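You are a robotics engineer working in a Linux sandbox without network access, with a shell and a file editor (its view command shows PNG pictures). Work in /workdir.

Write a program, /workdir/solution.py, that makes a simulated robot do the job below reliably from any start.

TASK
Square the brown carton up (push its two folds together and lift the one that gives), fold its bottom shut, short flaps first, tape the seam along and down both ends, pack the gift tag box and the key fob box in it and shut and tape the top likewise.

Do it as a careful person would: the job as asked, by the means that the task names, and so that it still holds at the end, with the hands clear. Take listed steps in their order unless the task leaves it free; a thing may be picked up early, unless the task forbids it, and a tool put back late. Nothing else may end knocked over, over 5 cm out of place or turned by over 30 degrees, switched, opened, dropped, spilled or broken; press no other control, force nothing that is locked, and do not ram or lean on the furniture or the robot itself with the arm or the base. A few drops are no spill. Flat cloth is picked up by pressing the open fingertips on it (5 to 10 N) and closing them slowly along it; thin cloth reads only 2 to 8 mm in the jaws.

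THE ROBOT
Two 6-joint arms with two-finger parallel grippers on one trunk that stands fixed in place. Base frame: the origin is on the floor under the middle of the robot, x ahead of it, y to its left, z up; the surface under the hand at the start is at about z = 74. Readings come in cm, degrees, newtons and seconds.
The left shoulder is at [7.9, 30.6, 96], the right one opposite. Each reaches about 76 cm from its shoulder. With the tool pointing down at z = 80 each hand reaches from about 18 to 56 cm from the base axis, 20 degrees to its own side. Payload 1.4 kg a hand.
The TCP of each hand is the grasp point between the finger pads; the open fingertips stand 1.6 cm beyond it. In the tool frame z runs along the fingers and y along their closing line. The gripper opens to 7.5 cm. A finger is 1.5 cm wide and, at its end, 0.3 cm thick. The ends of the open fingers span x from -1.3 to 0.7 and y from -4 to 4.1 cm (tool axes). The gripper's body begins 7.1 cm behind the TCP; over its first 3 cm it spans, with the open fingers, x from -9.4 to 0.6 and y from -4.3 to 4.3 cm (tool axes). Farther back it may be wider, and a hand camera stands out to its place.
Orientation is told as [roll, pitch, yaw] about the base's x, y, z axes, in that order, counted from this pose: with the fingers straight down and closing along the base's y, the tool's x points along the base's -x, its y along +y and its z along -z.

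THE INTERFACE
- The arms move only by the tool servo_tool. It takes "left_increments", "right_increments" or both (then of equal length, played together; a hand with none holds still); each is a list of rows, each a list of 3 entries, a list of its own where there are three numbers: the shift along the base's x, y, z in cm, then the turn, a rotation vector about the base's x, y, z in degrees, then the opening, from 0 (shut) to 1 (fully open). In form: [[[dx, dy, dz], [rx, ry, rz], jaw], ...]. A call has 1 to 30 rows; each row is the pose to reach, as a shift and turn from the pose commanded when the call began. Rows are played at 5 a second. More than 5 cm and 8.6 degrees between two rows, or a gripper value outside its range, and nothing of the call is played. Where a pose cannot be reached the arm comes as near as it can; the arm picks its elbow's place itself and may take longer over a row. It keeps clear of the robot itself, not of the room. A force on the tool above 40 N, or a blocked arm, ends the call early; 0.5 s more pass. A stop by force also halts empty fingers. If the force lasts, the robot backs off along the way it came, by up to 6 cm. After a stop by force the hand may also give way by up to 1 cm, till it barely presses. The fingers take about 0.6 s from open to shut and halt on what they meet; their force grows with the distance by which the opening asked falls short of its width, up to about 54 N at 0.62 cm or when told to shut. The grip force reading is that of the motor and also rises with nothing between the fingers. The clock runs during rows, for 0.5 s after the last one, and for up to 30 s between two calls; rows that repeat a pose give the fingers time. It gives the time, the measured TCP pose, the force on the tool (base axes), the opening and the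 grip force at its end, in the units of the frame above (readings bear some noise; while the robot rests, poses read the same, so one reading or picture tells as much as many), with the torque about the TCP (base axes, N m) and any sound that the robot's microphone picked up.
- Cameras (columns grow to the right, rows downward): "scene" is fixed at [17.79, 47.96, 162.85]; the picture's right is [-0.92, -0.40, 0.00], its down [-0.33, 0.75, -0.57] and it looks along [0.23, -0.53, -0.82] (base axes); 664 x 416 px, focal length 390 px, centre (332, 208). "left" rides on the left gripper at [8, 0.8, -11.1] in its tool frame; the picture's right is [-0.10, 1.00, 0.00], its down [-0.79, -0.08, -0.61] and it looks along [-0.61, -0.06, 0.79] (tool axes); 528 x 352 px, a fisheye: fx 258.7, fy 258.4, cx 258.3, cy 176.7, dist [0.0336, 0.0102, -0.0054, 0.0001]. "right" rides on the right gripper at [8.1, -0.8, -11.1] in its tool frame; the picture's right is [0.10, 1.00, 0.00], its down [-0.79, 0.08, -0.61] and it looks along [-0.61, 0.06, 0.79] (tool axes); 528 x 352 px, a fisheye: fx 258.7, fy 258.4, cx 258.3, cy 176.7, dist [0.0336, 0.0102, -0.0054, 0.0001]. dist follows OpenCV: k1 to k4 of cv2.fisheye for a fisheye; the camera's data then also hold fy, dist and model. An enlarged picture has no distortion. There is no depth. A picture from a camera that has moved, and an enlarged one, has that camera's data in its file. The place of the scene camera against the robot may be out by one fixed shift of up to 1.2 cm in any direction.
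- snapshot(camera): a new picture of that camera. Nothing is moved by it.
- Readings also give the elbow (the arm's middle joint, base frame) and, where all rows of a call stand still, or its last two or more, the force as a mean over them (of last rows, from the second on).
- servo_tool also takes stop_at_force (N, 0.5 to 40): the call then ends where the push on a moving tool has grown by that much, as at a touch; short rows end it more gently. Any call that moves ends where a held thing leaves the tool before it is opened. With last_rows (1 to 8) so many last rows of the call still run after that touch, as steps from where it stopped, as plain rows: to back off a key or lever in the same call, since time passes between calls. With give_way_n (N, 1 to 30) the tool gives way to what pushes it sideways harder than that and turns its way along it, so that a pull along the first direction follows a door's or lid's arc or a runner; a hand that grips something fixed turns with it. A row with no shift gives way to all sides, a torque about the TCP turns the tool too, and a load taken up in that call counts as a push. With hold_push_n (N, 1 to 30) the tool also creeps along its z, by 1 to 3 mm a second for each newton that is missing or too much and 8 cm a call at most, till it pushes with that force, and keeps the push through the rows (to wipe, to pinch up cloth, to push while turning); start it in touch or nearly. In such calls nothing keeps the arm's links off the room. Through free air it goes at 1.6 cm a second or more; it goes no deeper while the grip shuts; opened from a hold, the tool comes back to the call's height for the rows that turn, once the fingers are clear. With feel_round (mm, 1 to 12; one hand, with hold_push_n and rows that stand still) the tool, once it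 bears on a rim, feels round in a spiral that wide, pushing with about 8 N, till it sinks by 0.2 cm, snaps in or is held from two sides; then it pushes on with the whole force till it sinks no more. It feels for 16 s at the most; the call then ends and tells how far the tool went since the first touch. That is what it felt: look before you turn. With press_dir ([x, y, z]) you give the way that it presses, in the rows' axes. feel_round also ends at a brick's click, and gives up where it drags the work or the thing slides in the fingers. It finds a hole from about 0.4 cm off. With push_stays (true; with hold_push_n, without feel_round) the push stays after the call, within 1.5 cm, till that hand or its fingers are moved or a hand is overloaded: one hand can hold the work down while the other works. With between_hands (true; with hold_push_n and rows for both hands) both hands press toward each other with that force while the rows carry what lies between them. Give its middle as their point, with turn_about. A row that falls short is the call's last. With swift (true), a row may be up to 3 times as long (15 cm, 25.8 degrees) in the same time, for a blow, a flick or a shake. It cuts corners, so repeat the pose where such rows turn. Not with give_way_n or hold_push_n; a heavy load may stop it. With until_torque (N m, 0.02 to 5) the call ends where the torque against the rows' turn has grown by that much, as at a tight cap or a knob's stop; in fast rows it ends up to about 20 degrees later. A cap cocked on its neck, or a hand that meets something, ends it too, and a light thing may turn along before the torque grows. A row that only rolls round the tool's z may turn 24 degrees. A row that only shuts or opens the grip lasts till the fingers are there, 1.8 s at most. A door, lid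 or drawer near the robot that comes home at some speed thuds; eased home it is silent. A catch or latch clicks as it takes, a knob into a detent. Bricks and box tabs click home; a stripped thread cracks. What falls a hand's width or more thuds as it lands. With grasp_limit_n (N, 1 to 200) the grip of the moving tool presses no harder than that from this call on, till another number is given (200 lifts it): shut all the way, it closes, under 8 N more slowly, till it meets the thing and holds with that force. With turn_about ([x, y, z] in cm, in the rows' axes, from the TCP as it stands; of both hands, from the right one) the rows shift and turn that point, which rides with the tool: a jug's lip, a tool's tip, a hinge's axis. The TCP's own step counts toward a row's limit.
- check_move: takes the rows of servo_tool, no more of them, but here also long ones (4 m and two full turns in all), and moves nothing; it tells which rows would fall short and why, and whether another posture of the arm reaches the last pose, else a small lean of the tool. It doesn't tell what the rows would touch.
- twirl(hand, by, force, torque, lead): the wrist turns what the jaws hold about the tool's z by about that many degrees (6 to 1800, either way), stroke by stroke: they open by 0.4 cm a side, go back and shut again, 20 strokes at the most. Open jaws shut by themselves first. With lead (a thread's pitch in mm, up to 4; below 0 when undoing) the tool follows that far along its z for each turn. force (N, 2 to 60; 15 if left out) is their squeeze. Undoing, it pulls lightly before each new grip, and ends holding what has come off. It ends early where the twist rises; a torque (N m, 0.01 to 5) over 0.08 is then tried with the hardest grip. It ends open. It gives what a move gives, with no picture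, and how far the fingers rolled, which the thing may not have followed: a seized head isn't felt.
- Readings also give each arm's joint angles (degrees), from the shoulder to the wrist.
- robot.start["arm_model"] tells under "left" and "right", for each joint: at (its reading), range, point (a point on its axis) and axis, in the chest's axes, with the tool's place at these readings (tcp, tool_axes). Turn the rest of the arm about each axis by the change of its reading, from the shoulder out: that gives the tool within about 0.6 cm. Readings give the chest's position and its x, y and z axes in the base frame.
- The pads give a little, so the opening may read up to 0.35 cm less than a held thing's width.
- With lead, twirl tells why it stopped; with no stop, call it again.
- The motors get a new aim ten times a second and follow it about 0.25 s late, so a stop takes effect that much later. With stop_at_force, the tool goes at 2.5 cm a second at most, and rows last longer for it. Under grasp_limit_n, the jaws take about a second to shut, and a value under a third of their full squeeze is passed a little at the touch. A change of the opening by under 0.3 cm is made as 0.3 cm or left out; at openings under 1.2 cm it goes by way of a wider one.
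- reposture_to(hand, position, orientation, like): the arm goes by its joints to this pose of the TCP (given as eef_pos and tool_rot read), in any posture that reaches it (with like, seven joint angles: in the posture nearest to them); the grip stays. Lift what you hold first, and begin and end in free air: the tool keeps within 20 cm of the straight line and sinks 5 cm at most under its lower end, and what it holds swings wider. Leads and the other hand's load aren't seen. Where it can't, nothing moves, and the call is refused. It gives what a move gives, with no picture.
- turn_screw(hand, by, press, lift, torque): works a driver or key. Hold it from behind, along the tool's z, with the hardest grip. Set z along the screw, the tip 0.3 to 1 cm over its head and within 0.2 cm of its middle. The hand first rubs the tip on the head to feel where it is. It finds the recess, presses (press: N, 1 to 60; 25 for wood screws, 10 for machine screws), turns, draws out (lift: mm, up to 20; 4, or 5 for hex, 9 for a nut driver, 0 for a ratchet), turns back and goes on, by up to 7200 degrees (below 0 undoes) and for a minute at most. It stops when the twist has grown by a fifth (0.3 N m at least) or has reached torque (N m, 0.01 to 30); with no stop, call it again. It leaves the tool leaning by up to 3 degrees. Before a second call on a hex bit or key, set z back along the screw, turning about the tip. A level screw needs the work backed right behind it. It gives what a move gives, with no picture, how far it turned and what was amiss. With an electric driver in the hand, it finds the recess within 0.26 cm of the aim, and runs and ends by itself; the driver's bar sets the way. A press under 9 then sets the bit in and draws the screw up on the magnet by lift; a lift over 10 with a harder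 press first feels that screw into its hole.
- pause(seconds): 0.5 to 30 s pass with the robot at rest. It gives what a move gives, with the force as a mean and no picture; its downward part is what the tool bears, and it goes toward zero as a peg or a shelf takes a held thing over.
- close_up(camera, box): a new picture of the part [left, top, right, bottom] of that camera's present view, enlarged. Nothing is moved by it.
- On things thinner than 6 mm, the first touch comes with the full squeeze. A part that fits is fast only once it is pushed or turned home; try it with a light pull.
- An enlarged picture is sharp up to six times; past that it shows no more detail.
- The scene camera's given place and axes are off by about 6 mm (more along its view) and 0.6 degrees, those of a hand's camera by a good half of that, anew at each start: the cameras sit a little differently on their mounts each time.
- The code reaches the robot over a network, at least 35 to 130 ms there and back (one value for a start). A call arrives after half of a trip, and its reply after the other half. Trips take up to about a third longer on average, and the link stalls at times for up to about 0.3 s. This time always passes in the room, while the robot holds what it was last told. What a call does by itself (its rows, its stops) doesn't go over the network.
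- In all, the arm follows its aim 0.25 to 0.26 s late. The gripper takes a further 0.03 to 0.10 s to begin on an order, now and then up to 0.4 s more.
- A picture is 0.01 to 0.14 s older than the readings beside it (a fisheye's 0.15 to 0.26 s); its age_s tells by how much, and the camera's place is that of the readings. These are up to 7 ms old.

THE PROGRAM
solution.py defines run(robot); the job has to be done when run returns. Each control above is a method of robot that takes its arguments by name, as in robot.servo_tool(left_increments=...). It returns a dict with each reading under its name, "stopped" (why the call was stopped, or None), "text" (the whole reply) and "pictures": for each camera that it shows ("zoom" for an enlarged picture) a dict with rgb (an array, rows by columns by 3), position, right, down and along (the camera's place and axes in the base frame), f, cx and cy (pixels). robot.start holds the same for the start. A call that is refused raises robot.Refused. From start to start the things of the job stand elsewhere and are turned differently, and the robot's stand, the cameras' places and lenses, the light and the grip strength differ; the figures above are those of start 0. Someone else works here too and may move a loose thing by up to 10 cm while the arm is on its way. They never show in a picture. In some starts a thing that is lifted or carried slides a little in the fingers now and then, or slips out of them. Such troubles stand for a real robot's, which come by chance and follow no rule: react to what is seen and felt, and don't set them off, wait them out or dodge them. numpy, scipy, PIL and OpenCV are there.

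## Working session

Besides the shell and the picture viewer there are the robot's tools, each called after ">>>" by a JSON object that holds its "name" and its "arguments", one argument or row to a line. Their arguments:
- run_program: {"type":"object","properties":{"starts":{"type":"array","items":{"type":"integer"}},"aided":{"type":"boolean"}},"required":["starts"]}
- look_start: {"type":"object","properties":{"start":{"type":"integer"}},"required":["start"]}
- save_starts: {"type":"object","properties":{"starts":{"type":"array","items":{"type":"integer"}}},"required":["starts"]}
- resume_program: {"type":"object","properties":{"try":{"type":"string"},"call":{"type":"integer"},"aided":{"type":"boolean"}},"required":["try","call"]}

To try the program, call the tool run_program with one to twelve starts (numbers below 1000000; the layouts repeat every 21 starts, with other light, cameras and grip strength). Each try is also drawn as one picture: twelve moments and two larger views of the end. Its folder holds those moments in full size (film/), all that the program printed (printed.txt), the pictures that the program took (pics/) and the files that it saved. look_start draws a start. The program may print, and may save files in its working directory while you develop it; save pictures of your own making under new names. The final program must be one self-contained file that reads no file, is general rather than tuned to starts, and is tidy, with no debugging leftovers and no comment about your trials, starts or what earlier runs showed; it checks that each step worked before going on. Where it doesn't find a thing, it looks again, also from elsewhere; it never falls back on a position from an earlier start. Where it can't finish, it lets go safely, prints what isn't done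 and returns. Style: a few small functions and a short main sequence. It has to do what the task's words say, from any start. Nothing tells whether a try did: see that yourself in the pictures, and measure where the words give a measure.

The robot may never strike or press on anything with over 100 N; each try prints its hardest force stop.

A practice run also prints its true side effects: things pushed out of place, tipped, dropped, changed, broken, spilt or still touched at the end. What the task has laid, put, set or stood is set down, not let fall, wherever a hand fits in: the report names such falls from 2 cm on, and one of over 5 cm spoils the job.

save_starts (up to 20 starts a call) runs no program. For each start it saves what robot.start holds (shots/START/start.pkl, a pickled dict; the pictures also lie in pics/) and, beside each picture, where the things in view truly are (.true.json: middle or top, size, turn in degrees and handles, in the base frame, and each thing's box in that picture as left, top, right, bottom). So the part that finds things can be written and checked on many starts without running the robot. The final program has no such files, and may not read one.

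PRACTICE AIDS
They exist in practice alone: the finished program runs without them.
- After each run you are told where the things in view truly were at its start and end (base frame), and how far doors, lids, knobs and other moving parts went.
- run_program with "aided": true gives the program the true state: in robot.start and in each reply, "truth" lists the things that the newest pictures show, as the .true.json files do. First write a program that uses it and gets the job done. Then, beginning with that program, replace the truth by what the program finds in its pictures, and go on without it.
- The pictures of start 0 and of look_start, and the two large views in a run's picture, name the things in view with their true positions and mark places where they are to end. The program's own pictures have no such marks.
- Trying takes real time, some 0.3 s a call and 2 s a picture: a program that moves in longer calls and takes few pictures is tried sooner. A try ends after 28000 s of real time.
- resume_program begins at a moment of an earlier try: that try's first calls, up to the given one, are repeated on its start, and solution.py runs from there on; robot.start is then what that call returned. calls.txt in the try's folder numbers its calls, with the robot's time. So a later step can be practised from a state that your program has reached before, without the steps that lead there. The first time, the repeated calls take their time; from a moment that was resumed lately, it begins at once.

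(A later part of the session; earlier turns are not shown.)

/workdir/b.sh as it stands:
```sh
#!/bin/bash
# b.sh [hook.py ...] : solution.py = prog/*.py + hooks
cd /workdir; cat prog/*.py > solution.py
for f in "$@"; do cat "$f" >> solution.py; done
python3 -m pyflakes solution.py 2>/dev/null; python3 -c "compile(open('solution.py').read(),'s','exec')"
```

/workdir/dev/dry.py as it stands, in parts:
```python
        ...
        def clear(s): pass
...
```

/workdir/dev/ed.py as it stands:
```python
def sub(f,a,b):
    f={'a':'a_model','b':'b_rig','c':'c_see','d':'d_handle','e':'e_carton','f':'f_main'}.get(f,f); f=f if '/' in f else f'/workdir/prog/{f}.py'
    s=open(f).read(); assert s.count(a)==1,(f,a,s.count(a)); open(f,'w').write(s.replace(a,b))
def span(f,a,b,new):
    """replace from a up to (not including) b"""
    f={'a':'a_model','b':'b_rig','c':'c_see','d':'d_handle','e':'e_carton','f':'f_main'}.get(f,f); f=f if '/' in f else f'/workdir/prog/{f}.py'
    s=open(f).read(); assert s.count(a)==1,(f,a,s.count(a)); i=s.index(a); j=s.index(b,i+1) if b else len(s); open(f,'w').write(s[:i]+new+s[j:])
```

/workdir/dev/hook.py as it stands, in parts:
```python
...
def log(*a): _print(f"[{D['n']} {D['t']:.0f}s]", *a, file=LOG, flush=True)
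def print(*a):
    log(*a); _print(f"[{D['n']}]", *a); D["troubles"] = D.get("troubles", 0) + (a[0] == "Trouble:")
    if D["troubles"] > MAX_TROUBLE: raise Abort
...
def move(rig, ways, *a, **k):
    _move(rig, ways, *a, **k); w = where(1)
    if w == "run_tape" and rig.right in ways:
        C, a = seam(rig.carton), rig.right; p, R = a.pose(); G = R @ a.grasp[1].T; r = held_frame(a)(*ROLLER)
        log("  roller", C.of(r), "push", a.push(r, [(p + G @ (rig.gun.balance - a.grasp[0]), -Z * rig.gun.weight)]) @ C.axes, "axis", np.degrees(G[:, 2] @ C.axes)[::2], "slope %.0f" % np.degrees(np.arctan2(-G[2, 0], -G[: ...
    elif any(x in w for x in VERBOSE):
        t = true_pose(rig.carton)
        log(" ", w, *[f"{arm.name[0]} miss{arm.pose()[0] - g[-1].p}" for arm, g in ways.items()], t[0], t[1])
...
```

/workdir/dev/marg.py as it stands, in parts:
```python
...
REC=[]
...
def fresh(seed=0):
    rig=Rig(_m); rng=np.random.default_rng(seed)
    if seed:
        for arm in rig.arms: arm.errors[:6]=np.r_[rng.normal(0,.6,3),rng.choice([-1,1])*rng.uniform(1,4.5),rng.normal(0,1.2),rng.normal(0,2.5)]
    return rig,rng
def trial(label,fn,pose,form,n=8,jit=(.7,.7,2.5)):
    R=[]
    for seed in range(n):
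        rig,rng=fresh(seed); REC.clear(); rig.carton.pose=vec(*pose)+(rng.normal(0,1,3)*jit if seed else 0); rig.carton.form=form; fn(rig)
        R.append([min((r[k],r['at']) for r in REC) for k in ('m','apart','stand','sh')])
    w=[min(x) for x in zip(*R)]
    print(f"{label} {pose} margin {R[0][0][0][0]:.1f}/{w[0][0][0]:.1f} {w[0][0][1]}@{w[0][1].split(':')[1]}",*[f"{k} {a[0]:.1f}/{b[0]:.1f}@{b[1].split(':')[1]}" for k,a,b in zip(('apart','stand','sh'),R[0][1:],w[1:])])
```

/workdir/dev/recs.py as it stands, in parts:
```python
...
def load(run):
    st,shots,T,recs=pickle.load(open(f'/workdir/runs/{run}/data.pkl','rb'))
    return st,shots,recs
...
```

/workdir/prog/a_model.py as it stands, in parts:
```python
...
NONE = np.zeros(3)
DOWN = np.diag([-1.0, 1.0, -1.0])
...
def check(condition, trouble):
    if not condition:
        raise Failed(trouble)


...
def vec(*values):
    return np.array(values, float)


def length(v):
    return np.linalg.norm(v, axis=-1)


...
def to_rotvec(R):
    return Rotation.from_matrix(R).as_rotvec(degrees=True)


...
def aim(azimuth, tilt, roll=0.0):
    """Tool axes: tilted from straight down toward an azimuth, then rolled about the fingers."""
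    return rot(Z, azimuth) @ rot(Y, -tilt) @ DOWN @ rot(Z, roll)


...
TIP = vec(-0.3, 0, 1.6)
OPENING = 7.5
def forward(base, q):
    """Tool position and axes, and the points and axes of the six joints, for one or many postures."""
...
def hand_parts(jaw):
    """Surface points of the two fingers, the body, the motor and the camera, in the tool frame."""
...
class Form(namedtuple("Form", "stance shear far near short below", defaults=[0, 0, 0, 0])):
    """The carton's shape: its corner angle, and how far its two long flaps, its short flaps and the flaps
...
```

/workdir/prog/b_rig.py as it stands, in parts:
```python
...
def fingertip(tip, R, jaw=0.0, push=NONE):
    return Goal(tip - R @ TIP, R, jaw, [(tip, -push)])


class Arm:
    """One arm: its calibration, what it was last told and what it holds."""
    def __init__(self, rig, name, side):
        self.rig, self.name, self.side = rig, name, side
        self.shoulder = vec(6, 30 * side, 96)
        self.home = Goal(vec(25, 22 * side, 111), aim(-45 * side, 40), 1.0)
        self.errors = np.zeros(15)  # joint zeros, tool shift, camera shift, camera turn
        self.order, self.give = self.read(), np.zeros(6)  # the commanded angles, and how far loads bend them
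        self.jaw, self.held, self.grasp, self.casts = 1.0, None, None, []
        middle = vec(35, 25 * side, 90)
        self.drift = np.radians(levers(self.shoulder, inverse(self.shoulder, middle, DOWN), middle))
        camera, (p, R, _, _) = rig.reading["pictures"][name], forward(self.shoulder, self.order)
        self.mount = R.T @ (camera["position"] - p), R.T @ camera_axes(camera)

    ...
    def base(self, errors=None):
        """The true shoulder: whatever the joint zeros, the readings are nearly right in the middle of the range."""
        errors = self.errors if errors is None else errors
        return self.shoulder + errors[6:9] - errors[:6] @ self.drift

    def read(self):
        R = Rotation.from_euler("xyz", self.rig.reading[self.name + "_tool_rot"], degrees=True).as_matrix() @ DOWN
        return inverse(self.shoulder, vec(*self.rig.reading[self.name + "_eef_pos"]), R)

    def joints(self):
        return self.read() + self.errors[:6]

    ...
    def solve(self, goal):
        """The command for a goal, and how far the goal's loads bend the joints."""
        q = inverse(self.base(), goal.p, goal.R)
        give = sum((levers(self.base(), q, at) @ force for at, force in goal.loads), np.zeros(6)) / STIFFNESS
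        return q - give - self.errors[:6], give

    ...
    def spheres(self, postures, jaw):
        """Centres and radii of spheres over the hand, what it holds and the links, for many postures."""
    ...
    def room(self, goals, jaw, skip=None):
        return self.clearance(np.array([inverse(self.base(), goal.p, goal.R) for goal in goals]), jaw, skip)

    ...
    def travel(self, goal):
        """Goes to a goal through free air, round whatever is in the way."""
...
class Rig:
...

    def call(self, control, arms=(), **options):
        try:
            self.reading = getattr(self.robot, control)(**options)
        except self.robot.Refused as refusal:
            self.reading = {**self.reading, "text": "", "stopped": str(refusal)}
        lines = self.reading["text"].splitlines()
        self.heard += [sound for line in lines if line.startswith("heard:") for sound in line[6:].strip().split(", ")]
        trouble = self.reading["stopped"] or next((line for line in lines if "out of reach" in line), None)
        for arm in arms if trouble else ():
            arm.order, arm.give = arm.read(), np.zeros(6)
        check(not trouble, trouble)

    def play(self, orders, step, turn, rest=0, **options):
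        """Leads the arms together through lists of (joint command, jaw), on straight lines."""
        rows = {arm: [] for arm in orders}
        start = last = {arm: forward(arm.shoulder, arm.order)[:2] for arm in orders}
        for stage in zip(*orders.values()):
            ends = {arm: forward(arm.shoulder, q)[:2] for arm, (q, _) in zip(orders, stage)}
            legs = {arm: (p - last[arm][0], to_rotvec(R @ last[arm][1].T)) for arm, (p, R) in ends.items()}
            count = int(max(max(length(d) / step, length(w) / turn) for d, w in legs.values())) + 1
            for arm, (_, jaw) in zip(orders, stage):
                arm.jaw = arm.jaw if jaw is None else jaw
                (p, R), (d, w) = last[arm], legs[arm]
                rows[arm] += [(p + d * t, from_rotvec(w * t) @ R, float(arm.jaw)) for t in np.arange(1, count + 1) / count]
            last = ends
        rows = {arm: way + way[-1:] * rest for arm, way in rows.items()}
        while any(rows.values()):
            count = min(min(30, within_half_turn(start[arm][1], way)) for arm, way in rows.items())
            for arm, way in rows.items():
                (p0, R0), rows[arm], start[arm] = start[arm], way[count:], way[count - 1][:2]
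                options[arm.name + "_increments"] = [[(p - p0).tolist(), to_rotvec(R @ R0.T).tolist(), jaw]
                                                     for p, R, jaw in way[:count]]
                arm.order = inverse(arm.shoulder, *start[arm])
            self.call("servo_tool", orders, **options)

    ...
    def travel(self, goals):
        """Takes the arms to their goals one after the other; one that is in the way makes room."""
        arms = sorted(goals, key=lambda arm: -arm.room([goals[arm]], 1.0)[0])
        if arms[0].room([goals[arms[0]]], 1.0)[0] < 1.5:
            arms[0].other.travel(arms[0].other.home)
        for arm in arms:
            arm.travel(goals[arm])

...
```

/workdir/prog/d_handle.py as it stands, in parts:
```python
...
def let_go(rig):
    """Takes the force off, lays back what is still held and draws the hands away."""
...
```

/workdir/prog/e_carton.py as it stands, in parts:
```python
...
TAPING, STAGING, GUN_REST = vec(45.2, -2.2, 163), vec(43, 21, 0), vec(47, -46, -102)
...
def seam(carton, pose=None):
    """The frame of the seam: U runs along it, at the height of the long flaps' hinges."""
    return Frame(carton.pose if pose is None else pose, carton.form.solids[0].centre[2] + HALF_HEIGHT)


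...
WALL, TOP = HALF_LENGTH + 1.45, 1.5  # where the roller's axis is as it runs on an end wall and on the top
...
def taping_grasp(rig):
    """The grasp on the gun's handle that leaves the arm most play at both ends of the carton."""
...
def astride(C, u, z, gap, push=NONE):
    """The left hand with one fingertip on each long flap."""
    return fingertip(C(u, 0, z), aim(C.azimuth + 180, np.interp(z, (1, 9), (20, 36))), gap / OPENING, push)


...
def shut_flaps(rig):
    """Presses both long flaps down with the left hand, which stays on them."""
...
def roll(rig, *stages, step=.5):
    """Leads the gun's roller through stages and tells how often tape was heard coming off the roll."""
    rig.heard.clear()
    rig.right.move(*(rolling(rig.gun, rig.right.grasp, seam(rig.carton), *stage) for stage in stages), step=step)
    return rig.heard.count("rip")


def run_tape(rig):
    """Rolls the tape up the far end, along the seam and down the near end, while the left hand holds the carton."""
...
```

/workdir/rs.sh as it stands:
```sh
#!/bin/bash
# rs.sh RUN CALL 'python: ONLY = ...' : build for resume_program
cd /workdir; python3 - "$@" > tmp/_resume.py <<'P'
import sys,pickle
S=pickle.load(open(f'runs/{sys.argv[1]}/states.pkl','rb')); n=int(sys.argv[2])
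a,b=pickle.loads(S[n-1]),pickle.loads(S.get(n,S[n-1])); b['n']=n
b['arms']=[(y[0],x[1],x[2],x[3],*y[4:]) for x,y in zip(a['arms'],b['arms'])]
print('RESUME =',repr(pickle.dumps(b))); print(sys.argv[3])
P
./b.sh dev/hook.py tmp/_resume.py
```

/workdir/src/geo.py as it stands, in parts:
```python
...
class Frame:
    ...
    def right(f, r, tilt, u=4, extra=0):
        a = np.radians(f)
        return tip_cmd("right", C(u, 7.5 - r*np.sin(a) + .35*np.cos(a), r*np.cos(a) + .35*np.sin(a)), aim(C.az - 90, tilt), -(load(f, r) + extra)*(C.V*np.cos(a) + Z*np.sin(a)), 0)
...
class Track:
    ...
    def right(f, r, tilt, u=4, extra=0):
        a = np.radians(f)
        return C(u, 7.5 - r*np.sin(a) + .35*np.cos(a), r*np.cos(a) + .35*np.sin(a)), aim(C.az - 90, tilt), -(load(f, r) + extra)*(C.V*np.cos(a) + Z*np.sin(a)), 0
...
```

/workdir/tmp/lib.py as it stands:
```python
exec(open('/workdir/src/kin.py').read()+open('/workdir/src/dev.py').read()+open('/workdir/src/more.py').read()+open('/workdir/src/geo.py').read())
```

```bash
cd /workdir && cat > tmp/p1.py <<'E'
def probe(rig):
    C, left = seam(rig.carton), rig.left
    def show(tag):
        p, R = forward(left.shoulder, left.order)[:2]; p2, R2 = forward(left.shoulder, left.read())[:2]
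        log(tag, "read-order", p2 - p, to_rotvec(R2 @ R.T), "q", left.read() - left.order)
    def call(control, arms=(), **options):
        rig.reading = getattr(rig.robot, control)(**options)
    rig.call = call
    show("before")
    left.move(astride(C, 2, -.2, 3, -Z * 8), astride(C, 2, -.2, 3), astride(C, 3, 1.5, 3), astride(C, 14, 4, 3))
    log(rig.reading["text"]); show("after")
    rig.call("pause", seconds=1); show("paused")
    left.move(astride(C, 14, 4.2, 3)); log(rig.reading["text"][:400]); show("again")
    left.move(astride(C, 16, 9, 3)); log(rig.reading["text"][:400]); show("up")
    left.travel(fingertip(C(12, -22, 10), aim(-60, 35))); show("away")
    left.travel(left.home); show("home")
    p, R = forward(left.shoulder, left.order)[:2]
    rig.call("reposture_to", hand="left", position=p.tolist(), orientation=Rotation.from_matrix(R @ DOWN.T).as_euler("xyz", degrees=True).tolist(), like=list(rig.reading["left_joint angles"]))
    log(rig.reading["text"]); show("repostured")
    left.travel(fingertip(C(12, -22, 10), aim(-60, 35))); show("away")
    left.travel(left.home); show("home")
ONLY=[("probe",probe)]; tidy_up=lambda rig:0
E
./rs.sh 107_start62 326 "$(cat tmp/p1.py)"
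```

```text
(no output)
```

>>> {"name": "resume_program", "arguments": {
  "try": "107_start62",
  "call": 326,
  "aided": true
}}

```text
start 62: the program ran to its end; ended at 608 s after 9 calls; force stops 0; side effects: tape gun is still touched; picture: runs/108_start62/film.png
truly, at the start (base frame, cm): brown carton middle [47.4, -5.2, 74.2], turned -65.0 degrees; gift tag box middle [63.5, 12.3, 77.7], turned -172.0 degrees; brown carton inside top [43.4, -7.1, 81.8], turned -65.0 degrees; key fob box middle [55.4, 24.8, 77.0], turned 1.0 degrees; brown carton left bottom flap middle [38.3, -5.6, 74.8], turned to 0.0 degrees (shut 90.0, open 0.0); brown carton front bottom flap middle [39.4, -8.9, 74.2], turned to 0.0 degrees (shut 90.0, open 0.0); brown carton left wall middle [46.0, -2.0, 74.8], turned to 2.0 degrees (shut 90.0, open 0.0); brown carton back bottom flap middle [45.6, -22.6, 75.1], turned to 0.0 degrees (shut 90.0, open 0.0); brown carton back wall middle [53.7, -18.9, 75.1], turned to 178.0 degrees (shut 90.0, open 0.0); brown carton left top flap middle [53.7, 1.5, 74.8], turned to 0.0 degrees (shut 90.0, open 0.0); brown carton front top flap middle [55.5, -1.6, 74.2], turned to 0.0 degrees (shut 90.0, open 0.0); brown carton back top flap middle [61.7, -15.2, 75.1], turned to 0.0 degrees (shut 90.0, open 0.0)
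truly, at the end (base frame, cm): brown carton middle [42.0, -8.9, 86.6], turned -19.0 degrees; gift tag box middle [60.7, 11.8, 77.7], turned -105.0 degrees; brown carton inside top [44.5, -1.6, 91.1], turned -19.0 degrees; key fob box middle [60.1, 21.0, 77.0], turned -102.0 degrees; blue tape gun middle [55.7, -5.2, 107.5], turned -29.0 degrees; brown carton back bottom flap middle [46.4, 1.8, 91.7], turned to 90.5 degrees (shut 90.0, open 0.0); brown carton front bottom flap middle [43.3, -5.3, 91.7], turned to 90.3 degrees (shut 90.0, open 0.0); brown carton left bottom flap middle [37.8, 0.5, 91.0], turned to 95.2 degrees (shut 90.0, open 0.0); brown carton back wall middle [47.7, 5.4, 86.6], turned to 92.6 degrees (shut 90.0, open 0.0); brown carton left wall middle [34.3, 2.0, 86.6], turned to 87.4 degrees (shut 90.0, open 0.0); brown carton back top flap middle [47.6, 5.2, 77.8], turned to 2.6 degrees (shut 90.0, open 0.0); brown carton front top flap middle [42.0, -8.9, 77.8], turned to 0.2 degrees (shut 90.0, open 0.0); brown carton left top flap middle [34.4, 1.9, 78.2], turned to 1.2 degrees (shut 90.0, open 0.0)
truly, parts that move: brown carton left bottom flap turns from 90 (shut) to 0 (open) degrees: 0 at the start, 0 to 167.3 on the way, 95.2 at the end; brown carton front bottom flap turns from 90 (shut) to 0 (open) degrees: 0 at the start, -1.3 to 90.4 on the way, 90.3 at the end; brown carton left wall turns from 90 (shut) to 0 (open) degrees: 2 at the start, 2 to 135 on the way, 87.4 at the end; brown carton back bottom flap turns from 90 (shut) to 0 (open) degrees: 0 at the start, -1.4 to 90.5 on the way, 90.5 at the end; brown carton back wall turns from 90 (shut) to 0 (open) degrees: 178 at the start, 45 to 178 on the way, 92.6 at the end; brown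 carton left top flap turns from 90 (shut) to 0 (open) degrees: 0 at the start, 0 to 3.1 on the way, 1.2 at the end; brown carton front top flap turns from 90 (shut) to 0 (open) degrees: 0 at the start, -0.5 to 2 on the way, 0.2 at the end; brown carton back top flap turns from 90 (shut) to 0 (open) degrees: 0 at the start, -1 to 2.9 on the way, 2.6 at the end
[335] Done.
```

```bash
cd /workdir && cut -c1-260 runs/108_start62/log.txt
```

```text
[326 0s] ===== probe
[326 0s] before read-order [ 3.4 -2.7  6.7] [ -9.2 -11.8   0.1] q [-0.1 -6.4 -4.6 -3.9 -0.5 -0.1]
[327 595s] probe left hand out of reach, approached as far as the arm can: row 9 (row 9: the arm would meet the other arm; short by 1.1 cm and 2.0 degrees)
[327 595s] t: 594.8
left_eef_pos: [43.18, -0.09, 93.21]
left_tool_rot: [1.5, -18.0, -22.7]
left_force: [0.7, -1.7, 4.1]
left_ft_torque: [0.02, -0.05, 0.0]
left_finger_gap: 3.03
left_grip_force: 0.1
left_joint angles: [39.8, 42.3, 0.0, 57.1, 63.8, 96.6, 16.4]
left_elbow: [21.2, 17.29, 115.5]
left hand out of reach, approached as far as the arm can: row 9 (row 9: the arm would meet the other arm; short by 1.1 cm and 2.0 degrees)
right_eef_pos: [53.13, -3.93, 114.51]
right_tool_rot: [-29.3, -81.3, 98.7]
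right_force: [2.2, 0.4, 2.3]
right_ft_torque: [0.0, 0.1, 0.0]
right_finger_gap: 2.18
right_grip_force: 60.2
right_joint angles: [15.4, 18.3, 0.0, 81.9, 2.6, 37.0, -14.5]
right_elbow: [15.91, -27.3, 121.08]
left joints allow a turn about the tool's z of: [0.0, -100.0]
chest position: [-0.02, 0.0, 96.0]
chest axes: [[1.0, 0.0, 0.0001], [0.0, 1.0, 0.0], [-0.0001, 0.0, 1.0]]
[327 595s] after read-order [11.6 -4.5 -3.4] [0.7 5.  0.1] q [  8.   32.1 -39.7  10.5   5.3   6.7]
[328 596s] paused read-order [11.6 -4.5 -3.4] [0.7 5.1 0.1] q [  8.   32.3 -39.9  10.7   5.3   6.7]
[329 597s] t: 597.2
left_eef_pos: [43.18, -0.1, 93.23]
left_tool_rot: [1.5, -17.9, -22.7]
left_force: [1.9, -1.7, 3.5]
left_ft_torque: [0.01, -0.01, 0.02]
left_finger_gap: 3.03
left_grip_force: 0.1
left_joint angles: [39.8, 42.4, 0.0, 56.8, 64.1, 96.6, 16.4]
left_elbow: [21.2, 17.29, 115.5]
right_eef_pos: [53.12, -3.93, 114.51]
right_tool_rot: [-29.4, -81.3, 98.7]
right_force: [2.6, -0.1, 1.4]
right_ft_torqu
[329 597s] again read-order [11.6 -4.5 -3.6] [0.8 5.4 0.1] q [  8.1  32.6 -40.1  10.8   5.5   6.7]
[330 599s] t: 598.8
left_eef_pos: [40.67, 1.3, 96.17]
left_tool_rot: [3.5, -24.5, -23.8]
left_force: [0.0, 1.0, -1.6]
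left_ft_torque: [-0.01, 0.01, -0.02]
left_finger_gap: 3.03
left_grip_force: 0.0
left_joint angles: [42.0, 28.3, 0.0, 73.8, 55.5, 100.8, 16.8]
left_elbow: [16.79, 20.31, 119.22]
right_eef_pos: [53.12, -3.92, 114.51]
right_tool_rot: [-29.2, -81.3, 98.5]
right_force: [2.3, -0.4, 1.7]
right_ft_to
[330 599s] up read-order [11.  -3.8 -5. ] [3.  7.9 0. ] q [ 10.4  29.7 -27.6   3.4   7.8   8. ]
[331 601s] away read-order [11.  -3.7 -4.9] [ 7.3  4.1 -0.2] q [ -6.8  31.9 -35.6   6.3  -8.4  -5. ]
[332 603s] home read-order [11.2 -3.9 -4.7] [ 5.7  5.2 -0.6] q [ -5.1  26.3 -10.2 -10.2  -5.8  -2. ]
[333 604s] t: 603.9
left_eef_pos: [25.51, 21.84, 110.37]
left_tool_rot: [0.5, -37.6, -47.4]
left_force: [-1.9, -0.8, 1.0]
left_ft_torque: [0.01, -0.1, 0.07]
left_finger_gap: 7.48
left_grip_force: 0.1
left_joint angles: [12.7, -27.7, 0.0, 100.2, 74.9, 70.1, -28.7]
left_elbow: [-3.99, 32.3, 119.39]
right_eef_pos: [53.08, -3.9, 114.51]
right_tool_rot: [-28.1, -81.3, 97.4]
right_force: [2.9, 0.2, 3.2]
right_ft_torque: [0.02, 0.14, -0.01]
right_finger_gap: 2.18
right_grip_force: 59.5
right_joint angles: [15.4, 18.2, 0.0, 81.9, 2.7, 37.0, -14.3]
right_elbow: [15.91, -27.3, 121.08]
chest position: [-0.02, 0.0, 96.0]
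chest axes: [[1.0, 0.0, 0.0001], [0.0, 1.0, 0.0], [-0.0001, 0.0, 1.0]]
[333 604s] repostured read-order [0.1 0.  0.2] [ 0.1 -0.6  0.2] q [-0.2 -0.3 -0.1 -0.3 -0.4 -0.2]
[334 606s] away read-order [-0.1  0.  -0.1] [0.4 0.3 0.1] q [-0.2  0.1 -0.1  0.2 -0.4 -0.1]
[335 608s] home read-order [ 0.2 -0.1  0.1] [ 0.  -0.3 -0.2] q [-0.3  0.2 -0.3 -0.2 -0.1 -0. ]
[335 608s] Done.
```

```bash
cd /workdir && ./b.sh && cat dev/lib.py | head -40 && cat > tmp/t7.py <<'E'
exec(open('/workdir/dev/marg.py').read())
import pickle
Arm.tip=lambda arm: (lambda p,R,*_: p+R@TIP)(*forward(arm.base(),arm.order+arm.give+arm.errors[:6]))
Arm.pose=lambda arm: forward(arm.base(),arm.order+arm.give+arm.errors[:6])[:2]
def find(*a,**k): pass
def tp(rig):
    rig.heard=[]; shut_flaps(rig); g=taping_grasp(rig); rig.right.held,rig.right.grasp=rig.gun,g; rig.right.jaw=0.29; run_tape(rig)
for run,n in (('107_start62',326),('107_start24',270),('107_start24',490)):
    S=pickle.loads(pickle.load(open(f'runs/{run}/states.pkl','rb'))[n])
    rig,_=fresh(0); REC.clear()
    for a,s in zip(rig.arms,S['arms']): a.errors=s[0]
    rig.carton.pose,rig.carton.form=S['things']['brown carton'][0],Form(*S['things']['brown carton'][1])
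    tp(rig); print(run,n,rig.left.errors[:6],rig.right.errors[:6],rig.carton.pose)
    for r in REC: print('  ',r['at'],'m %.0f %s'%r['m'],'apart %.1f'%r['apart'],end=';')
    print()
E
python3 tmp/t7.py
```

```text
import sys,runpy,os,time,pickle,glob,json; sys.path.insert(0,'/workdir/dev'); from mock import *
os.chdir('/workdir/tmp')
for _f in sorted(glob.glob('/workdir/prog/*.py')): exec(compile(open(_f).read(),_f,'exec'))
from PIL import Image
np.set_printoptions(precision=2,suppress=True,linewidth=170)
class Still:
    def __init__(s,start): s.start=start
def views_of(start,shots):
    rig=Rig(Still(start)); V=[]
    for h,pic,r in shots:
        rig.reading=r
        if 'errors' in r: rig.left.errors,rig.right.errors=r['errors']
        V.append(View(getattr(rig,h),pic))
    return rig,V
def run_views(run):
    st,shots,T=pickle.load(open(f'/workdir/runs/{run}/data.pkl','rb'))[:3]
    return (*views_of(st,shots),T)
def sheet(ims,cols=4,scale=.5,out='/workdir/tmp/m.png'):
    ims=[cv2.resize(np.uint8(np.clip(i,0,255)),None,fx=scale,fy=scale,interpolation=cv2.INTER_AREA if scale<1 else cv2.INTER_CUBIC) for i in ims]
    ims+=[ims[0]*0]*(-len(ims)%cols)
    Image.fromarray(np.vstack([np.hstack(ims[i:i+cols]) for i in range(0,len(ims),cols)])).save(out)
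def draw(v,things,w=4):
    im=np.ascontiguousarray(cv2.resize(np.uint8(np.clip(v.rgb,0,255)),None,fx=2,fy=2,interpolation=cv2.INTER_CUBIC))
    for t in things:
        S=shown(t)
        for p in outline(v,S)[1]: cv2.circle(im,tuple(np.int32((p*2+.5)*8)),14,(255,0,255),-1,shift=3)
        for p in match(v,t.colour,S,w).pixels: cv2.circle(im,tuple(np.int32((p*2+.5)*8)),12,(0,255,255),-1,shift=3)
    return im
def flat(pose): return Thing('carton','brown',FLAT,pose)
def true_flat(T):
    c=T['brown carton']; return vec(*(vec(*c['centre'])+rot(Z,c['yaw'])@X*7.5)[:2],c['yaw'])
def true_box(T,n): return vec(*T[n]['centre'][:2],T[n]['yaw']+90)
def true_gun(T): g=T['blue tape gun']; return vec(*g['handles'][0][:2],g['yaw'])Traceback (most recent call last):
  File "/workdir/tmp/t7.py", line 9, in <module>
    S=pickle.loads(pickle.load(open(f'runs/{run}/states.pkl','rb'))[n])
                               ~~~~^^^^^^^^^^^^^^^^^^^^^^^^^^^^^^^
FileNotFoundError: [Errno 2] No such file or directory: 'runs/107_start62/states.pkl'
```

```bash
cd /workdir && sed -i "s#open(f'runs/#open(f'/workdir/runs/#" tmp/t7.py && python3 tmp/t7.py
```

```text
107_start62 326 [-0.02  0.53 -0.71 -3.23 -0.1  -2.93] [-0.36  0.29 -0.41  2.67 -0.1  -1.92] [ 45.03  -1.37 160.62]
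   shut_flaps:349 m 30 l4 apart 17.8;   shut_flaps:352 m 25 l3 apart 19.4;   shut_flaps:352 m 21 l4 apart 20.1;   shut_flaps:352 m 18 l4 apart 20.8;   shut_flaps:352 m 15 l4 apart 21.7;   shut_flaps:352 m 15 l4 apart 22.5;   run_tape:368 m 28 r5 apart 12.3;   run_tape:369 m 29 r5 apart 10.5;   run_tape:369 m 23 r5 apart 6.2;   run_tape:369 m 23 r5 apart 6.8;   run_tape:370 m 27 r5 apart 9.9;   run_tape:370 m 28 r3 apart 11.7;   run_tape:370 m 30 r5 apart 11.2;   run_tape:370 m 31 r5 apart 9.9;   run_tape:370 m 33 r5 apart 8.3;   run_tape:372 m 35 r5 apart 5.3;   run_tape:373 m 21 l4 apart 6.4;   run_tape:373 m 23 l3 apart 6.2;   run_tape:373 m 23 l4 apart 6.9;   run_tape:373 m 35 l4 apart 14.5;   run_tape:374 m 20 l4 apart 23.1;   run_tape:375 m 44 r5 apart 18.1;   run_tape:375 m 42 r3 apart 15.8;   run_tape:375 m 37 r3 apart 18.8;   run_tape:376 m 25 l3 apart 9.7;   run_tape:377 m 31 l3 apart 9.3;   run_tape:377 m 27 l4 apart 8.0;   run_tape:378 m 39 r3 apart 7.2;   run_tape:378 m 40 r3 apart 7.6;   run_tape:378 m 38 r3 apart 7.8;   run_tape:378 m 36 r3 apart 7.7;   run_tape:378 m 34 r3 apart 7.6;   run_tape:379 m 33 r3 apart 8.1;   run_tape:379 m 26 r3 apart 8.6;   run_tape:380 m 27 r3 apart 8.2;   run_tape:380 m 28 r3 apart 9.0;   run_tape:381 m 31 l3 apart 9.9;   run_tape:381 m 25 l3 apart 9.9;   run_tape:382 m 13 l4 apart 9.3;   run_tape:383 m 37 r3 apart 8.3;   run_tape:383 m 47 r3 apart 6.6;   run_tape:383 m 59 r3 apart 6.0;
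107_start24 270 [-0.04  0.66 -0.05  0.96 -0.46 -5.23] [ 0.25 -0.32  0.36  2.1   2.17  2.84] [ 44.75  -1.37 161.26]
   shut_flaps:349 m 36 l4 apart 16.6;   shut_flaps:352 m 33 l4 apart 18.0;   shut_flaps:352 m 29 l4 apart 18.6;   shut_flaps:352 m 26 l4 apart 19.3;   shut_flaps:352 m 24 l4 apart 20.2;   shut_flaps:352 m 24 l4 apart 20.9;   run_tape:368 m 25 r5 apart 14.4;   run_tape:369 m 27 r5 apart 12.6;   run_tape:369 m 20 r5 apart 8.6;   run_tape:369 m 20 r5 apart 9.0;   run_tape:370 m 25 r5 apart 12.0;   run_tape:370 m 27 r3 apart 13.7;   run_tape:370 m 27 r5 apart 13.0;   run_tape:370 m 28 r5 apart 11.7;   run_tape:370 m 30 r5 apart 10.6;   run_tape:372 m 32 r5 apart 7.5;   run_tape:373 m 29 l4 apart 8.2;   run_tape:373 m 31 l4 apart 7.6;   run_tape:373 m 31 l4 apart 7.3;   run_tape:373 m 39 l4 apart 15.5;   run_tape:374 m 26 l4 apart 23.9;   run_tape:375 m 41 r5 apart 18.6;   run_tape:375 m 43 r3 apart 14.8;   run_tape:375 m 37 r3 apart 17.3;   run_tape:376 m 35 l3 apart 9.8;   run_tape:377 m 41 l3 apart 9.2;   run_tape:377 m 36 l4 apart 7.4;   run_tape:378 m 40 r3 apart 6.5;   run_tape:378 m 40 r3 apart 7.0;   run_tape:378 m 39 r3 apart 7.1;   run_tape:378 m 36 r3 apart 7.1;   run_tape:378 m 34 r3 apart 7.2;   run_tape:379 m 34 r3 apart 7.2;   run_tape:379 m 27 r3 apart 8.1;   run_tape:380 m 28 r3 apart 8.0;   run_tape:380 m 28 r3 apart 8.9;   run_tape:381 m 41 l3 apart 10.3;   run_tape:381 m 35 l3 apart 10.5;   run_tape:382 m 15 l4 apart 8.9;   run_tape:383 m 37 r3 apart 8.0;   run_tape:383 m 48 r3 apart 6.7;   run_tape:383 m 60 r3 apart 5.8;
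107_start24 490 [-0.04  0.66 -0.05  0.96 -0.46 -5.23] [ 0.25 -0.32  0.36  2.1   2.17  2.84] [ 44.63  -2.59 159.21]
   shut_flaps:349 m 53 l4 apart 17.2;   shut_flaps:352 m 47 l3 apart 18.5;   shut_flaps:352 m 44 l3 apart 19.9;   shut_flaps:352 m 41 l4 apart 20.1;   shut_flaps:352 m 39 l4 apart 20.6;   shut_flaps:352 m 39 l4 apart 21.1;   run_tape:368 m 30 r5 apart 15.9;   run_tape:369 m 31 r5 apart 14.0;   run_tape:369 m 25 r5 apart 9.5;   run_tape:369 m 25 r5 apart 9.9;   run_tape:370 m 29 r5 apart 13.4;   run_tape:370 m 32 r5 apart 15.3;   run_tape:370 m 32 r5 apart 14.6;   run_tape:370 m 33 r5 apart 13.3;   run_tape:370 m 35 r5 apart 11.9;   run_tape:372 m 38 r5 apart 8.8;   run_tape:373 m 44 l4 apart 8.8;   run_tape:373 m 42 l3 apart 7.7;   run_tape:373 m 45 l3 apart 7.5;   run_tape:373 m 56 l4 apart 15.9;   run_tape:374 m 43 l4 apart 23.9;   run_tape:375 m 48 r5 apart 18.5;   run_tape:375 m 34 r3 apart 14.8;   run_tape:375 m 31 r3 apart 17.4;   run_tape:376 m 46 l3 apart 11.9;   run_tape:377 m 50 l3 apart 10.8;   run_tape:377 m 50 l4 apart 8.5;   run_tape:378 m 33 r3 apart 5.6;   run_tape:378 m 34 r3 apart 6.4;   run_tape:378 m 33 r3 apart 7.2;   run_tape:378 m 31 r3 apart 7.7;   run_tape:378 m 29 r3 apart 8.0;   run_tape:379 m 29 r3 apart 7.7;   run_tape:379 m 23 r3 apart 9.8;   run_tape:380 m 24 r3 apart 10.0;   run_tape:380 m 26 r3 apart 11.1;   run_tape:381 m 50 l3 apart 12.6;   run_tape:381 m 46 l3 apart 13.0;   run_tape:382 m 15 l4 apart 12.5;   run_tape:383 m 32 r3 apart 9.8;   run_tape:383 m 41 r3 apart 8.7;   run_tape:383 m 52 r3 apart 8.1;
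```

```bash
cd /workdir && cat > tmp/t8.py <<'E'
exec(open('/workdir/dev/marg.py').read())
import pickle
S=pickle.loads(pickle.load(open('/workdir/runs/107_start62/states.pkl','rb'))[326])
S0=pickle.loads(pickle.load(open('/workdir/runs/107_start62/states.pkl','rb'))[325])
rig,_=fresh(0)
for a,s in zip(rig.arms,S['arms']): a.errors=s[0]
rig.carton.pose,rig.carton.form=S['things']['brown carton'][0],Form(*S['things']['brown carton'][1])
C=seam(rig.carton); L,R=rig.arms
def sph(arm,q,jaw):
    b=arm.errors; arm.errors=b*0; c,r=arm.spheres(q[None],jaw); arm.errors=b; return c[0],r
names=['f']*0
parts=hand_parts(.4); names=sum([[n]*len(p) for n,p in zip(('f1','f2','body','motor','cam'),parts)],[])+['up']*3+['fore']*6+['wr']*2
def ap(ql,qr):
    (a,ra),(b,rb)=sph(L,ql,.4),sph(R,qr,.29); d=cdist(a,b)-ra[:,None]-rb; i,j=np.unravel_index(d.argmin(),d.shape); return f"{d.min():.1f} {names[i]} {a[i]} {names[j]} {b[j]}"
qr_cmd=S0['arms'][1][1]; qr_meas=vec(15.4,18.3,81.9,2.6,37.0,-14.5)
print(qr_cmd, forward(R.shoulder,qr_cmd)[0])
ql0=S0['arms'][0][1]
G=[astride(C, 2, -.2, 3, -Z * 8), astride(C, 2, -.2, 3), astride(C, 3, 1.5, 3), astride(C, 14, 4, 3)]
qs=[ql0]+[L.solve(g)[0] for g in G]
for k,(a,b) in enumerate(zip(qs,qs[1:])):
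    pa,pb=forward(L.shoulder,a)[0],forward(L.shoulder,b)[0]; n=int(length(pb-pa))+1
    for t in np.arange(1,n+1)/n:
        q=a+(b-a)*t; print(k,forward(L.shoulder,q)[0],ap(q,qr_cmd),'|',ap(q,qr_meas))
E
python3 tmp/t8.py
```

```text
[ 15.66  18.39  82.57   4.04 -53.17 -14.82] [ 52.73  -3.78 113.45]
0 [40.02  2.36 87.01] 5.3 fore [ 42.65  -0.48 111.15] f1 [ 49.03  -6.13 113.21] | 13.3 fore [ 42.65  -0.48 111.15] motor [ 44.44 -15.24 118.86]
0 [40.39  2.07 87.68] 5.5 fore [ 42.36  -0.25 111.93] f1 [ 49.03  -6.13 113.21] | 13.1 fore [ 42.36  -0.25 111.93] motor [ 44.44 -15.24 118.86]
0 [40.75  1.79 88.37] 5.8 fore [ 42.05  -0.02 112.71] f1 [ 49.03  -6.13 113.21] | 13.1 fore [ 42.05  -0.02 112.71] motor [ 44.44 -15.24 118.86]
0 [41.1   1.52 89.08] 6.1 fore [ 41.73   0.23 113.48] f1 [ 49.05  -5.82 115.07] | 13.1 fore [ 41.73   0.23 113.48] motor [ 44.44 -15.24 118.86]
0 [41.44  1.26 89.81] 6.4 wr [ 41.84   0.12 110.58] f1 [ 49.03  -6.13 113.21] | 13.2 fore [ 41.41   0.49 114.24] motor [ 44.44 -15.24 118.86]
1 [41.83  0.98 90.52] 6.3 wr [ 41.75   0.2  111.31] f1 [ 49.03  -6.13 113.21] | 13.2 fore [ 41.23   0.63 114.95] motor [ 44.44 -15.24 118.86]
1 [42.2   0.7  91.25] 6.3 wr [ 41.65   0.28 112.05] f1 [ 49.03  -6.13 113.21] | 13.2 fore [ 41.05   0.78 115.66] motor [ 44.44 -15.24 118.86]
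1 [42.57  0.43 92.  ] 6.4 wr [ 42.22  -0.19 109.18] f1 [ 49.03  -6.13 113.21] | 13.3 fore [ 40.86   0.94 116.37] motor [ 44.44 -15.24 118.86]
1 [42.92  0.17 92.76] 6.2 wr [ 42.18  -0.16 109.94] f1 [ 49.03  -6.13 113.21] | 13.3 motor [ 41.64  -3.35 113.57] motor [ 44.44 -15.24 118.86]
2 [42.45  0.34 93.6 ] 6.5 wr [ 41.56   0.06 110.77] f1 [ 49.03  -6.13 113.21] | 13.4 motor [ 40.99  -3.12 114.4 ] motor [ 44.44 -15.24 118.86]
2 [41.96  0.52 94.41] 6.9 wr [ 40.93   0.29 111.58] f1 [ 48.03  -7.13 113.39] | 13.5 motor [ 40.33  -2.88 115.21] motor [ 44.44 -15.24 118.86]
3 [41.14  0.67 94.81] 7.6 body [ 45.01  -6.03 106.54] f1 [ 48.03  -7.13 113.39] | 13.9 motor [ 39.36  -2.71 115.61] motor [ 44.44 -15.24 118.86]
3 [40.31  0.84 95.18] 7.6 body [ 44.09  -5.84 106.94] f1 [ 47.34  -7.83 113.51] | 14.4 motor [ 38.38  -2.51 115.97] motor [ 44.44 -15.24 118.86]
3 [39.47  1.06 95.51] 7.8 body [ 43.16  -5.61 107.31] f1 [ 47.34  -7.83 113.51] | 14.9 wr [ 38.06   0.89 112.65] motor [ 44.44 -15.24 118.86]
3 [38.61  1.3  95.8 ] 8.2 body [ 42.21  -5.35 107.63] body [ 46.29  -8.91 113.75] | 15.1 body [ 42.21  -5.35 107.63] motor [ 44.44 -15.24 118.86]
3 [37.75  1.58 96.05] 8.6 body [ 41.26  -5.05 107.92] body [ 46.29  -8.91 113.75] | 15.3 body [ 41.26  -5.05 107.92] motor [ 44.44 -15.24 118.86]
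3 [36.88  1.89 96.26] 9.2 body [ 40.3   -4.71 108.17] body [ 46.29  -8.91 113.75] | 15.6 body [ 40.3   -4.71 108.17] motor [ 44.44 -15.24 118.86]
3 [36.    2.24 96.43] 9.9 body [ 39.33  -4.35 108.37] body [ 46.29  -8.91 113.75] | 16.0 body [ 39.33  -4.35 108.37] motor [ 44.44 -15.24 118.86]
3 [35.11  2.61 96.55] 10.7 body [ 38.36  -3.95 108.54] body [ 46.29  -8.91 113.75] | 16.5 body [ 38.36  -3.95 108.54] motor [ 44.44 -15.24 118.86]
3 [34.23  3.01 96.64] 11.6 body [ 37.38  -3.52 108.66] body [ 46.29  -8.91 113.75] | 17.1 body [ 37.38  -3.52 108.66] motor [ 44.44 -15.24 118.86]
3 [33.34  3.45 96.68] 12.5 body [ 36.41  -3.05 108.74] body [ 46.29  -8.91 113.75] | 17.8 body [ 36.41  -3.05 108.74] motor [ 44.44 -15.24 118.86]
3 [32.46  3.91 96.67] 13.5 body [ 35.44  -2.56 108.77] body [ 46.29  -8.91 113.75] | 18.5 body [ 35.44  -2.56 108.77] motor [ 44.44 -15.24 118.86]
3 [31.58  4.39 96.62] 14.5 body [ 34.47  -2.04 108.76] body [ 46.29  -8.91 113.75] | 19.4 body [ 34.47  -2.04 108.76] motor [ 44.44 -15.24 118.86]
```

```bash
cd /workdir && cat > tmp/t7.py <<'E'
exec(open('/workdir/dev/marg.py').read())
Arm.tip=lambda arm: (lambda p,R,*_: p+R@TIP)(*forward(arm.base(),arm.order+arm.give+arm.errors[:6]))
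Arm.pose=lambda arm: forward(arm.base(),arm.order+arm.give+arm.errors[:6])[:2]
def ast(C,u,z,gap,push=NONE): return fingertip(C(u, 0, z), aim(C.azimuth + 180+YAW, np.interp(z, (1, 9), (TILT, 36))), gap / OPENING, push)
def tp(rig):
    C=seam(rig.carton); left=rig.left
    left.move(ast(C,U,5,7.5),ast(C,U,.4,3,-Z*20))
    g=taping_grasp(rig); rig.right.held,rig.right.grasp=rig.gun,g; rig.right.jaw=0.29; rig.heard=[]
    inward, down = C.U * 6, -Z * 6.5
    roll(rig, (-WALL, -4.8, 87, inward), (-WALL, 0, 87, inward))
    roll(rig, (STOP, TOP, 87, down))
    left.move(ast(C, U+.5, -.2, 3, -Z * 8), ast(C, U+.5, -.2, 3), ast(C, U+1.5, 1.5, 3), ast(C, 14, 4, 3))
for U,STOP,TILT,YAW in ((1.5,-6.5,20,0),(3,-7.5,20,0),(4,-7.5,20,0),(3,-7.5,26,0),(3,-7.5,30,0),(3,-7.5,26,-10),(3,-7.5,26,10),(3,-7.5,20,-12)):
  for form in (Form('standing',88,90,90,98),):
    trial(f'{U,STOP,TILT,YAW}',tp,tuple(TAPING),form,16,(.7,.7,2.5))
E
python3 tmp/t7.py
```

```text
(1.5, -6.5, 20, 0) (np.float64(45.2), np.float64(-2.2), np.float64(163.0)) margin 19.2/1.4 l3@7 apart 6.9/5.2@11 stand 13.5/13.1@7 sh 25.8/25.3@12
(3, -7.5, 20, 0) (np.float64(45.2), np.float64(-2.2), np.float64(163.0)) margin 19.2/10.5 r5@10 apart 8.5/7.4@10 stand 13.5/12.0@7 sh 25.8/25.3@12
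(4, -7.5, 20, 0) (np.float64(45.2), np.float64(-2.2), np.float64(163.0)) margin 19.2/10.5 r5@10 apart 9.1/8.3@11 stand 12.9/11.4@7 sh 25.8/25.3@12
(3, -7.5, 26, 0) (np.float64(45.2), np.float64(-2.2), np.float64(163.0)) margin 19.2/10.5 r5@10 apart 9.2/8.5@12 stand 11.4/9.9@7 sh 25.1/24.4@12
(3, -7.5, 30, 0) (np.float64(45.2), np.float64(-2.2), np.float64(163.0)) margin 19.2/10.5 r5@10 apart 9.8/9.2@12 stand 10.0/8.5@7 sh 24.6/23.9@12
(3, -7.5, 26, -10) (np.float64(45.2), np.float64(-2.2), np.float64(163.0)) margin 19.2/10.5 r5@10 apart 9.7/8.9@12 stand 12.1/10.5@7 sh 23.6/23.4@12
(3, -7.5, 26, 10) (np.float64(45.2), np.float64(-2.2), np.float64(163.0)) margin 19.2/10.5 r5@10 apart 8.8/8.1@12 stand 11.1/9.8@7 sh 27.2/26.1@12
(3, -7.5, 20, -12) (np.float64(45.2), np.float64(-2.2), np.float64(163.0)) margin 19.2/10.5 r5@10 apart 9.0/7.7@10 stand 13.7/12.7@7 sh 24.2/24.1@12
```

```bash
cd /workdir && cat dev/ed.py && python3 - <<'E'
exec(open('/workdir/dev/ed.py').read())
sub('b','''        for arm in arms if trouble else ():
            arm.order, arm.give = arm.read(), np.zeros(6)
        check(not trouble, trouble)
''','''        for arm in self.arms if trouble else ():
            arm.anchor()
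        check(not trouble, trouble)
''')
sub('b','def call(self, control, arms=(), **options):','def call(self, control, **options):')
sub('b','self.call("servo_tool", orders, **options)','self.call("servo_tool", **options)')
sub('b','''    def joints(self):''','''    def anchor(self):
        """After a call that ended early the commanded pose is unknown: makes it the measured one."""
        self.order, self.give = self.read(), np.zeros(6)
        p, R, angles = (self.rig.reading[self.name + key] for key in ("_eef_pos", "_tool_rot", "_joint angles"))
        with suppress(self.rig.robot.Refused):
            self.rig.robot.reposture_to(hand=self.name, position=list(p), orientation=list(R), like=list(angles))

    def joints(self):''')
E
cat > tmp/p1.py <<'E'
def probe(rig):
    C, left = seam(rig.carton), rig.left
    def show(tag):
      for a in rig.arms:
        p, R = forward(a.shoulder, a.order+a.give)[:2]; p2, R2 = forward(a.shoulder, a.read())[:2]
        log(tag, a.name, "read-order", p2 - p, to_rotvec(R2 @ R.T), "q", a.read() - a.order, p2)
    show("before")
    try: left.move(astride(C, 2, -.2, 3, -Z * 8), astride(C, 2, -.2, 3), astride(C, 3, 1.5, 3), astride(C, 14, 4, 3))
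    except Failed as e:
        rig.call("pause", seconds=.5); show("after"); let_go(rig); show("let go")
    left.travel(left.home); rig.right.travel(rig.right.home); show("home")
ONLY=[("probe",probe)]; tidy_up=lambda rig:0
E
./rs.sh 107_start62 326 "$(cat tmp/p1.py)"
```

```text
def sub(f,a,b):
    f={'a':'a_model','b':'b_rig','c':'c_see','d':'d_handle','e':'e_carton','f':'f_main'}.get(f,f); f=f if '/' in f else f'/workdir/prog/{f}.py'
    s=open(f).read(); assert s.count(a)==1,(f,a,s.count(a)); open(f,'w').write(s.replace(a,b))
def span(f,a,b,new):
    """replace from a up to (not including) b"""
    f={'a':'a_model','b':'b_rig','c':'c_see','d':'d_handle','e':'e_carton','f':'f_main'}.get(f,f); f=f if '/' in f else f'/workdir/prog/{f}.py'
    s=open(f).read(); assert s.count(a)==1,(f,a,s.count(a)); i=s.index(a); j=s.index(b,i+1) if b else len(s); open(f,'w').write(s[:i]+new+s[j:])
```

>>> {"name": "resume_program", "arguments": {
  "try": "107_start62",
  "call": 326,
  "aided": true
}}

```text
start 62: the program ran to its end; ended at 617 s after 11 calls; force stops 0; side effects: none; picture: runs/109_start62/film.png
truly, at the start (base frame, cm): brown carton middle [47.4, -5.2, 74.2], turned -65.0 degrees; gift tag box middle [63.5, 12.3, 77.7], turned -172.0 degrees; brown carton inside top [43.4, -7.1, 81.8], turned -65.0 degrees; key fob box middle [55.4, 24.8, 77.0], turned 1.0 degrees; brown carton left bottom flap middle [38.3, -5.6, 74.8], turned to 0.0 degrees (shut 90.0, open 0.0); brown carton front bottom flap middle [39.4, -8.9, 74.2], turned to 0.0 degrees (shut 90.0, open 0.0); brown carton left wall middle [46.0, -2.0, 74.8], turned to 2.0 degrees (shut 90.0, open 0.0); brown carton back bottom flap middle [45.6, -22.6, 75.1],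 turned to 0.0 degrees (shut 90.0, open 0.0); brown carton back wall middle [53.7, -18.9, 75.1], turned to 178.0 degrees (shut 90.0, open 0.0); brown carton left top flap middle [53.7, 1.5, 74.8], turned to 0.0 degrees (shut 90.0, open 0.0); brown carton front top flap middle [55.5, -1.6, 74.2], turned to 0.0 degrees (shut 90.0, open 0.0); brown carton back top flap middle [61.7, -15.2, 75.1], turned to 0.0 degrees (shut 90.0, open 0.0)
truly, at the end (base frame, cm): brown carton middle [41.5, -7.9, 86.6], turned -20.0 degrees; gift tag box middle [60.7, 11.8, 77.7], turned -105.0 degrees; brown carton inside top [44.1, -0.7, 91.1], turned -20.0 degrees; key fob box middle [60.1, 21.0, 77.0], turned -102.0 degrees; brown carton left bottom flap middle [37.4, 1.6, 91.0], turned to 95.2 degrees (shut 90.0, open 0.0); brown carton left wall middle [33.9, 3.1, 86.6], turned to 87.4 degrees (shut 90.0, open 0.0); brown carton front bottom flap middle [42.8, -4.3, 91.7], turned to 90.3 degrees (shut 90.0, open 0.0); brown carton back bottom flap middle [46.1, 2.8, 91.7], turned to 90.4 degrees (shut 90.0, open 0.0); brown carton back wall middle [47.4, 6.3, 86.6], turned to 92.6 degrees (shut 90.0, open 0.0); brown carton left top flap middle [34.0, 3.1, 78.2], turned to 1.2 degrees (shut 90.0, open 0.0); brown carton right bottom flap middle [51.4, -3.1, 91.0], turned to 95.5 degrees (shut 90.0, open 0.0); brown carton front top flap middle [41.5, -7.9, 77.8], turned to -0.0 degrees (shut 90.0, open 0.0); brown carton right wall middle [54.9, -4.6, 86.6], turned to 87.4 degrees (shut 90.0, open 0.0); brown carton back top flap middle [47.3, 6.2, 77.8], turned to 1.9 degrees (shut 90.0, open 0.0)
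truly, parts that move: brown carton left bottom flap turns from 90 (shut) to 0 (open) degrees: 0 at the start, 0 to 95.2 on the way, 95.2 at the end; brown carton front bottom flap turns from 90 (shut) to 0 (open) degrees: 0 at the start, 0 to 90.4 on the way, 90.3 at the end; brown carton left wall turns from 90 (shut) to 0 (open) degrees: 2 at the start, 2 to 87.4 on the way, 87.4 at the end; brown carton back bottom flap turns from 90 (shut) to 0 (open) degrees: 0 at the start, 0 to 90.5 on the way, 90.4 at the end; brown carton back wall turns from 90 (shut) to 0 (open) degrees: 178 at the start, 92.6 to 178 on the way, 92.6 at the end; brown carton left top flap turns from 90 (shut) to 0 (open) degrees: 0 at the start, 0 to 1.2 on the way, 1.2 at the end; brown carton front top flap turns from 90 (shut) to 0 (open) degrees: 0 at the start, 0 to 0 on the way, -0 at the end; brown carton back top flap turns from 90 (shut) to 0 (open) degrees: 0 at the start, 0 to 2.8 on the way, 1.9 at the end
[337] Done.
```

```bash
cd /workdir && cut -c1-260 runs/109_start62/log.txt; tail -14 runs/109_start62/calls.txt
```

```text
[326 0s] ===== probe
[326 0s] before left read-order [-0.5  0.2 -0.3] [ 0.7  1.4 -0.1] q [-0.1 -6.4 -4.6 -3.9 -0.5 -0.1] [43.  -0.  93.1]
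[326 0s] before right read-order [ 0.6 -0.3 -0.2] [-0.5 -1.  -0.9] q [-0.3 -0.1 -0.8 -1.3  0.2  0.2] [ 53.1  -3.9 114.5]
[327 595s] probe left hand out of reach, approached as far as the arm can: row 9 (row 9: the arm would meet the other arm; short by 1.1 cm and 2.0 degrees)
[328 595s] REFUSED anchor<probe it found no way there; nothing moved
[330 597s] after left read-order [0. 0. 0.] [0. 0. 0.] q [ 0.  0. -0.  0.  0.  0.] [43.2 -0.1 93.2]
[330 597s] after right read-order [ 0.  -0.1  0. ] [ 0.1  0.2 -0.2] q [-0.1 -0.1  0.1  0.   0.1  0.2] [ 53.1  -4.  114.5]
[331 604s] travel<let_go heard: snap
[335 611s] let go left read-order [-0.6  0.7 -1.6] [ 2.3  3.1 -0.1] q [0.3 1.2 1.5 1.1 0.3 0.3] [40.8  1.3 96.2]
[335 611s] let go right read-order [-0.1  0.1 -0.4] [-0.1  0.4  0. ] q [ 0.1  0.4  0.3 -0.3  0.3  0.1] [ 46.3 -49.7  84.2]
[337 617s] home left read-order [-0.6  0.6 -1.1] [3.2 0.7 0.4] q [-1.4 -1.   2.2  0.2 -3.4 -0.1] [ 24.9  22.4 109.1]
[337 617s] home right read-order [ 0.2 -0.1  0.1] [ 0.  -0.3  0.1] q [-0.6  0.3 -0.4  0.1 -0.4 -0.6] [ 25.  -22.  111.6]
[337 617s] Done.
323 582.9 s servo_tool
324 589.5 s servo_tool
325 590.3 s servo_tool
326 592.4 s servo_tool
327 594.8 s servo_tool
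328 595.7 s reposture_to
329 596.8 s pause
330 603.6 s servo_tool
331 606.2 s servo_tool
332 608.0 s servo_tool
333 609.4 s servo_tool
334 611.2 s servo_tool
335 613.7 s servo_tool
336 617.1 s servo_tool
```

```bash
cd /workdir && python3 - <<'E'
exec(open('/workdir/dev/ed.py').read())
sub('b','''            arm.anchor()
        check(not trouble''','''            arm.order, arm.give, arm.adrift = arm.read(), np.zeros(6), True
        check(not trouble''')
span('b','    def anchor(self):','    def joints(self):','''    def anchor(self):
        """A call that ended early leaves the commanded pose unknown; this sets it anew, once there is room."""
        p, R = forward(self.shoulder, self.order)[:2]
        with suppress(self.rig.robot.Refused):
            self.rig.robot.reposture_to(hand=self.name, position=p.tolist(),
                                        orientation=Rotation.from_matrix(R @ DOWN).as_euler("xyz", degrees=True).tolist(),
                                        like=list(self.rig.reading[self.name + "_joint angles"]))
            self.adrift = False

''')
sub('b','''        rows = {arm: [] for arm in orders}
''','''        for arm in orders:
            if arm.adrift:
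                arm.anchor()
        rows = {arm: [] for arm in orders}
''')
sub('b',"self.jaw, self.held, self.grasp, self.casts = 1.0, None, None, []","self.jaw, self.held, self.grasp, self.casts, self.adrift = 1.0, None, None, [], False")
E
./rs.sh 107_start62 326 "$(cat tmp/p1.py)"
```

```text
(no output)
```

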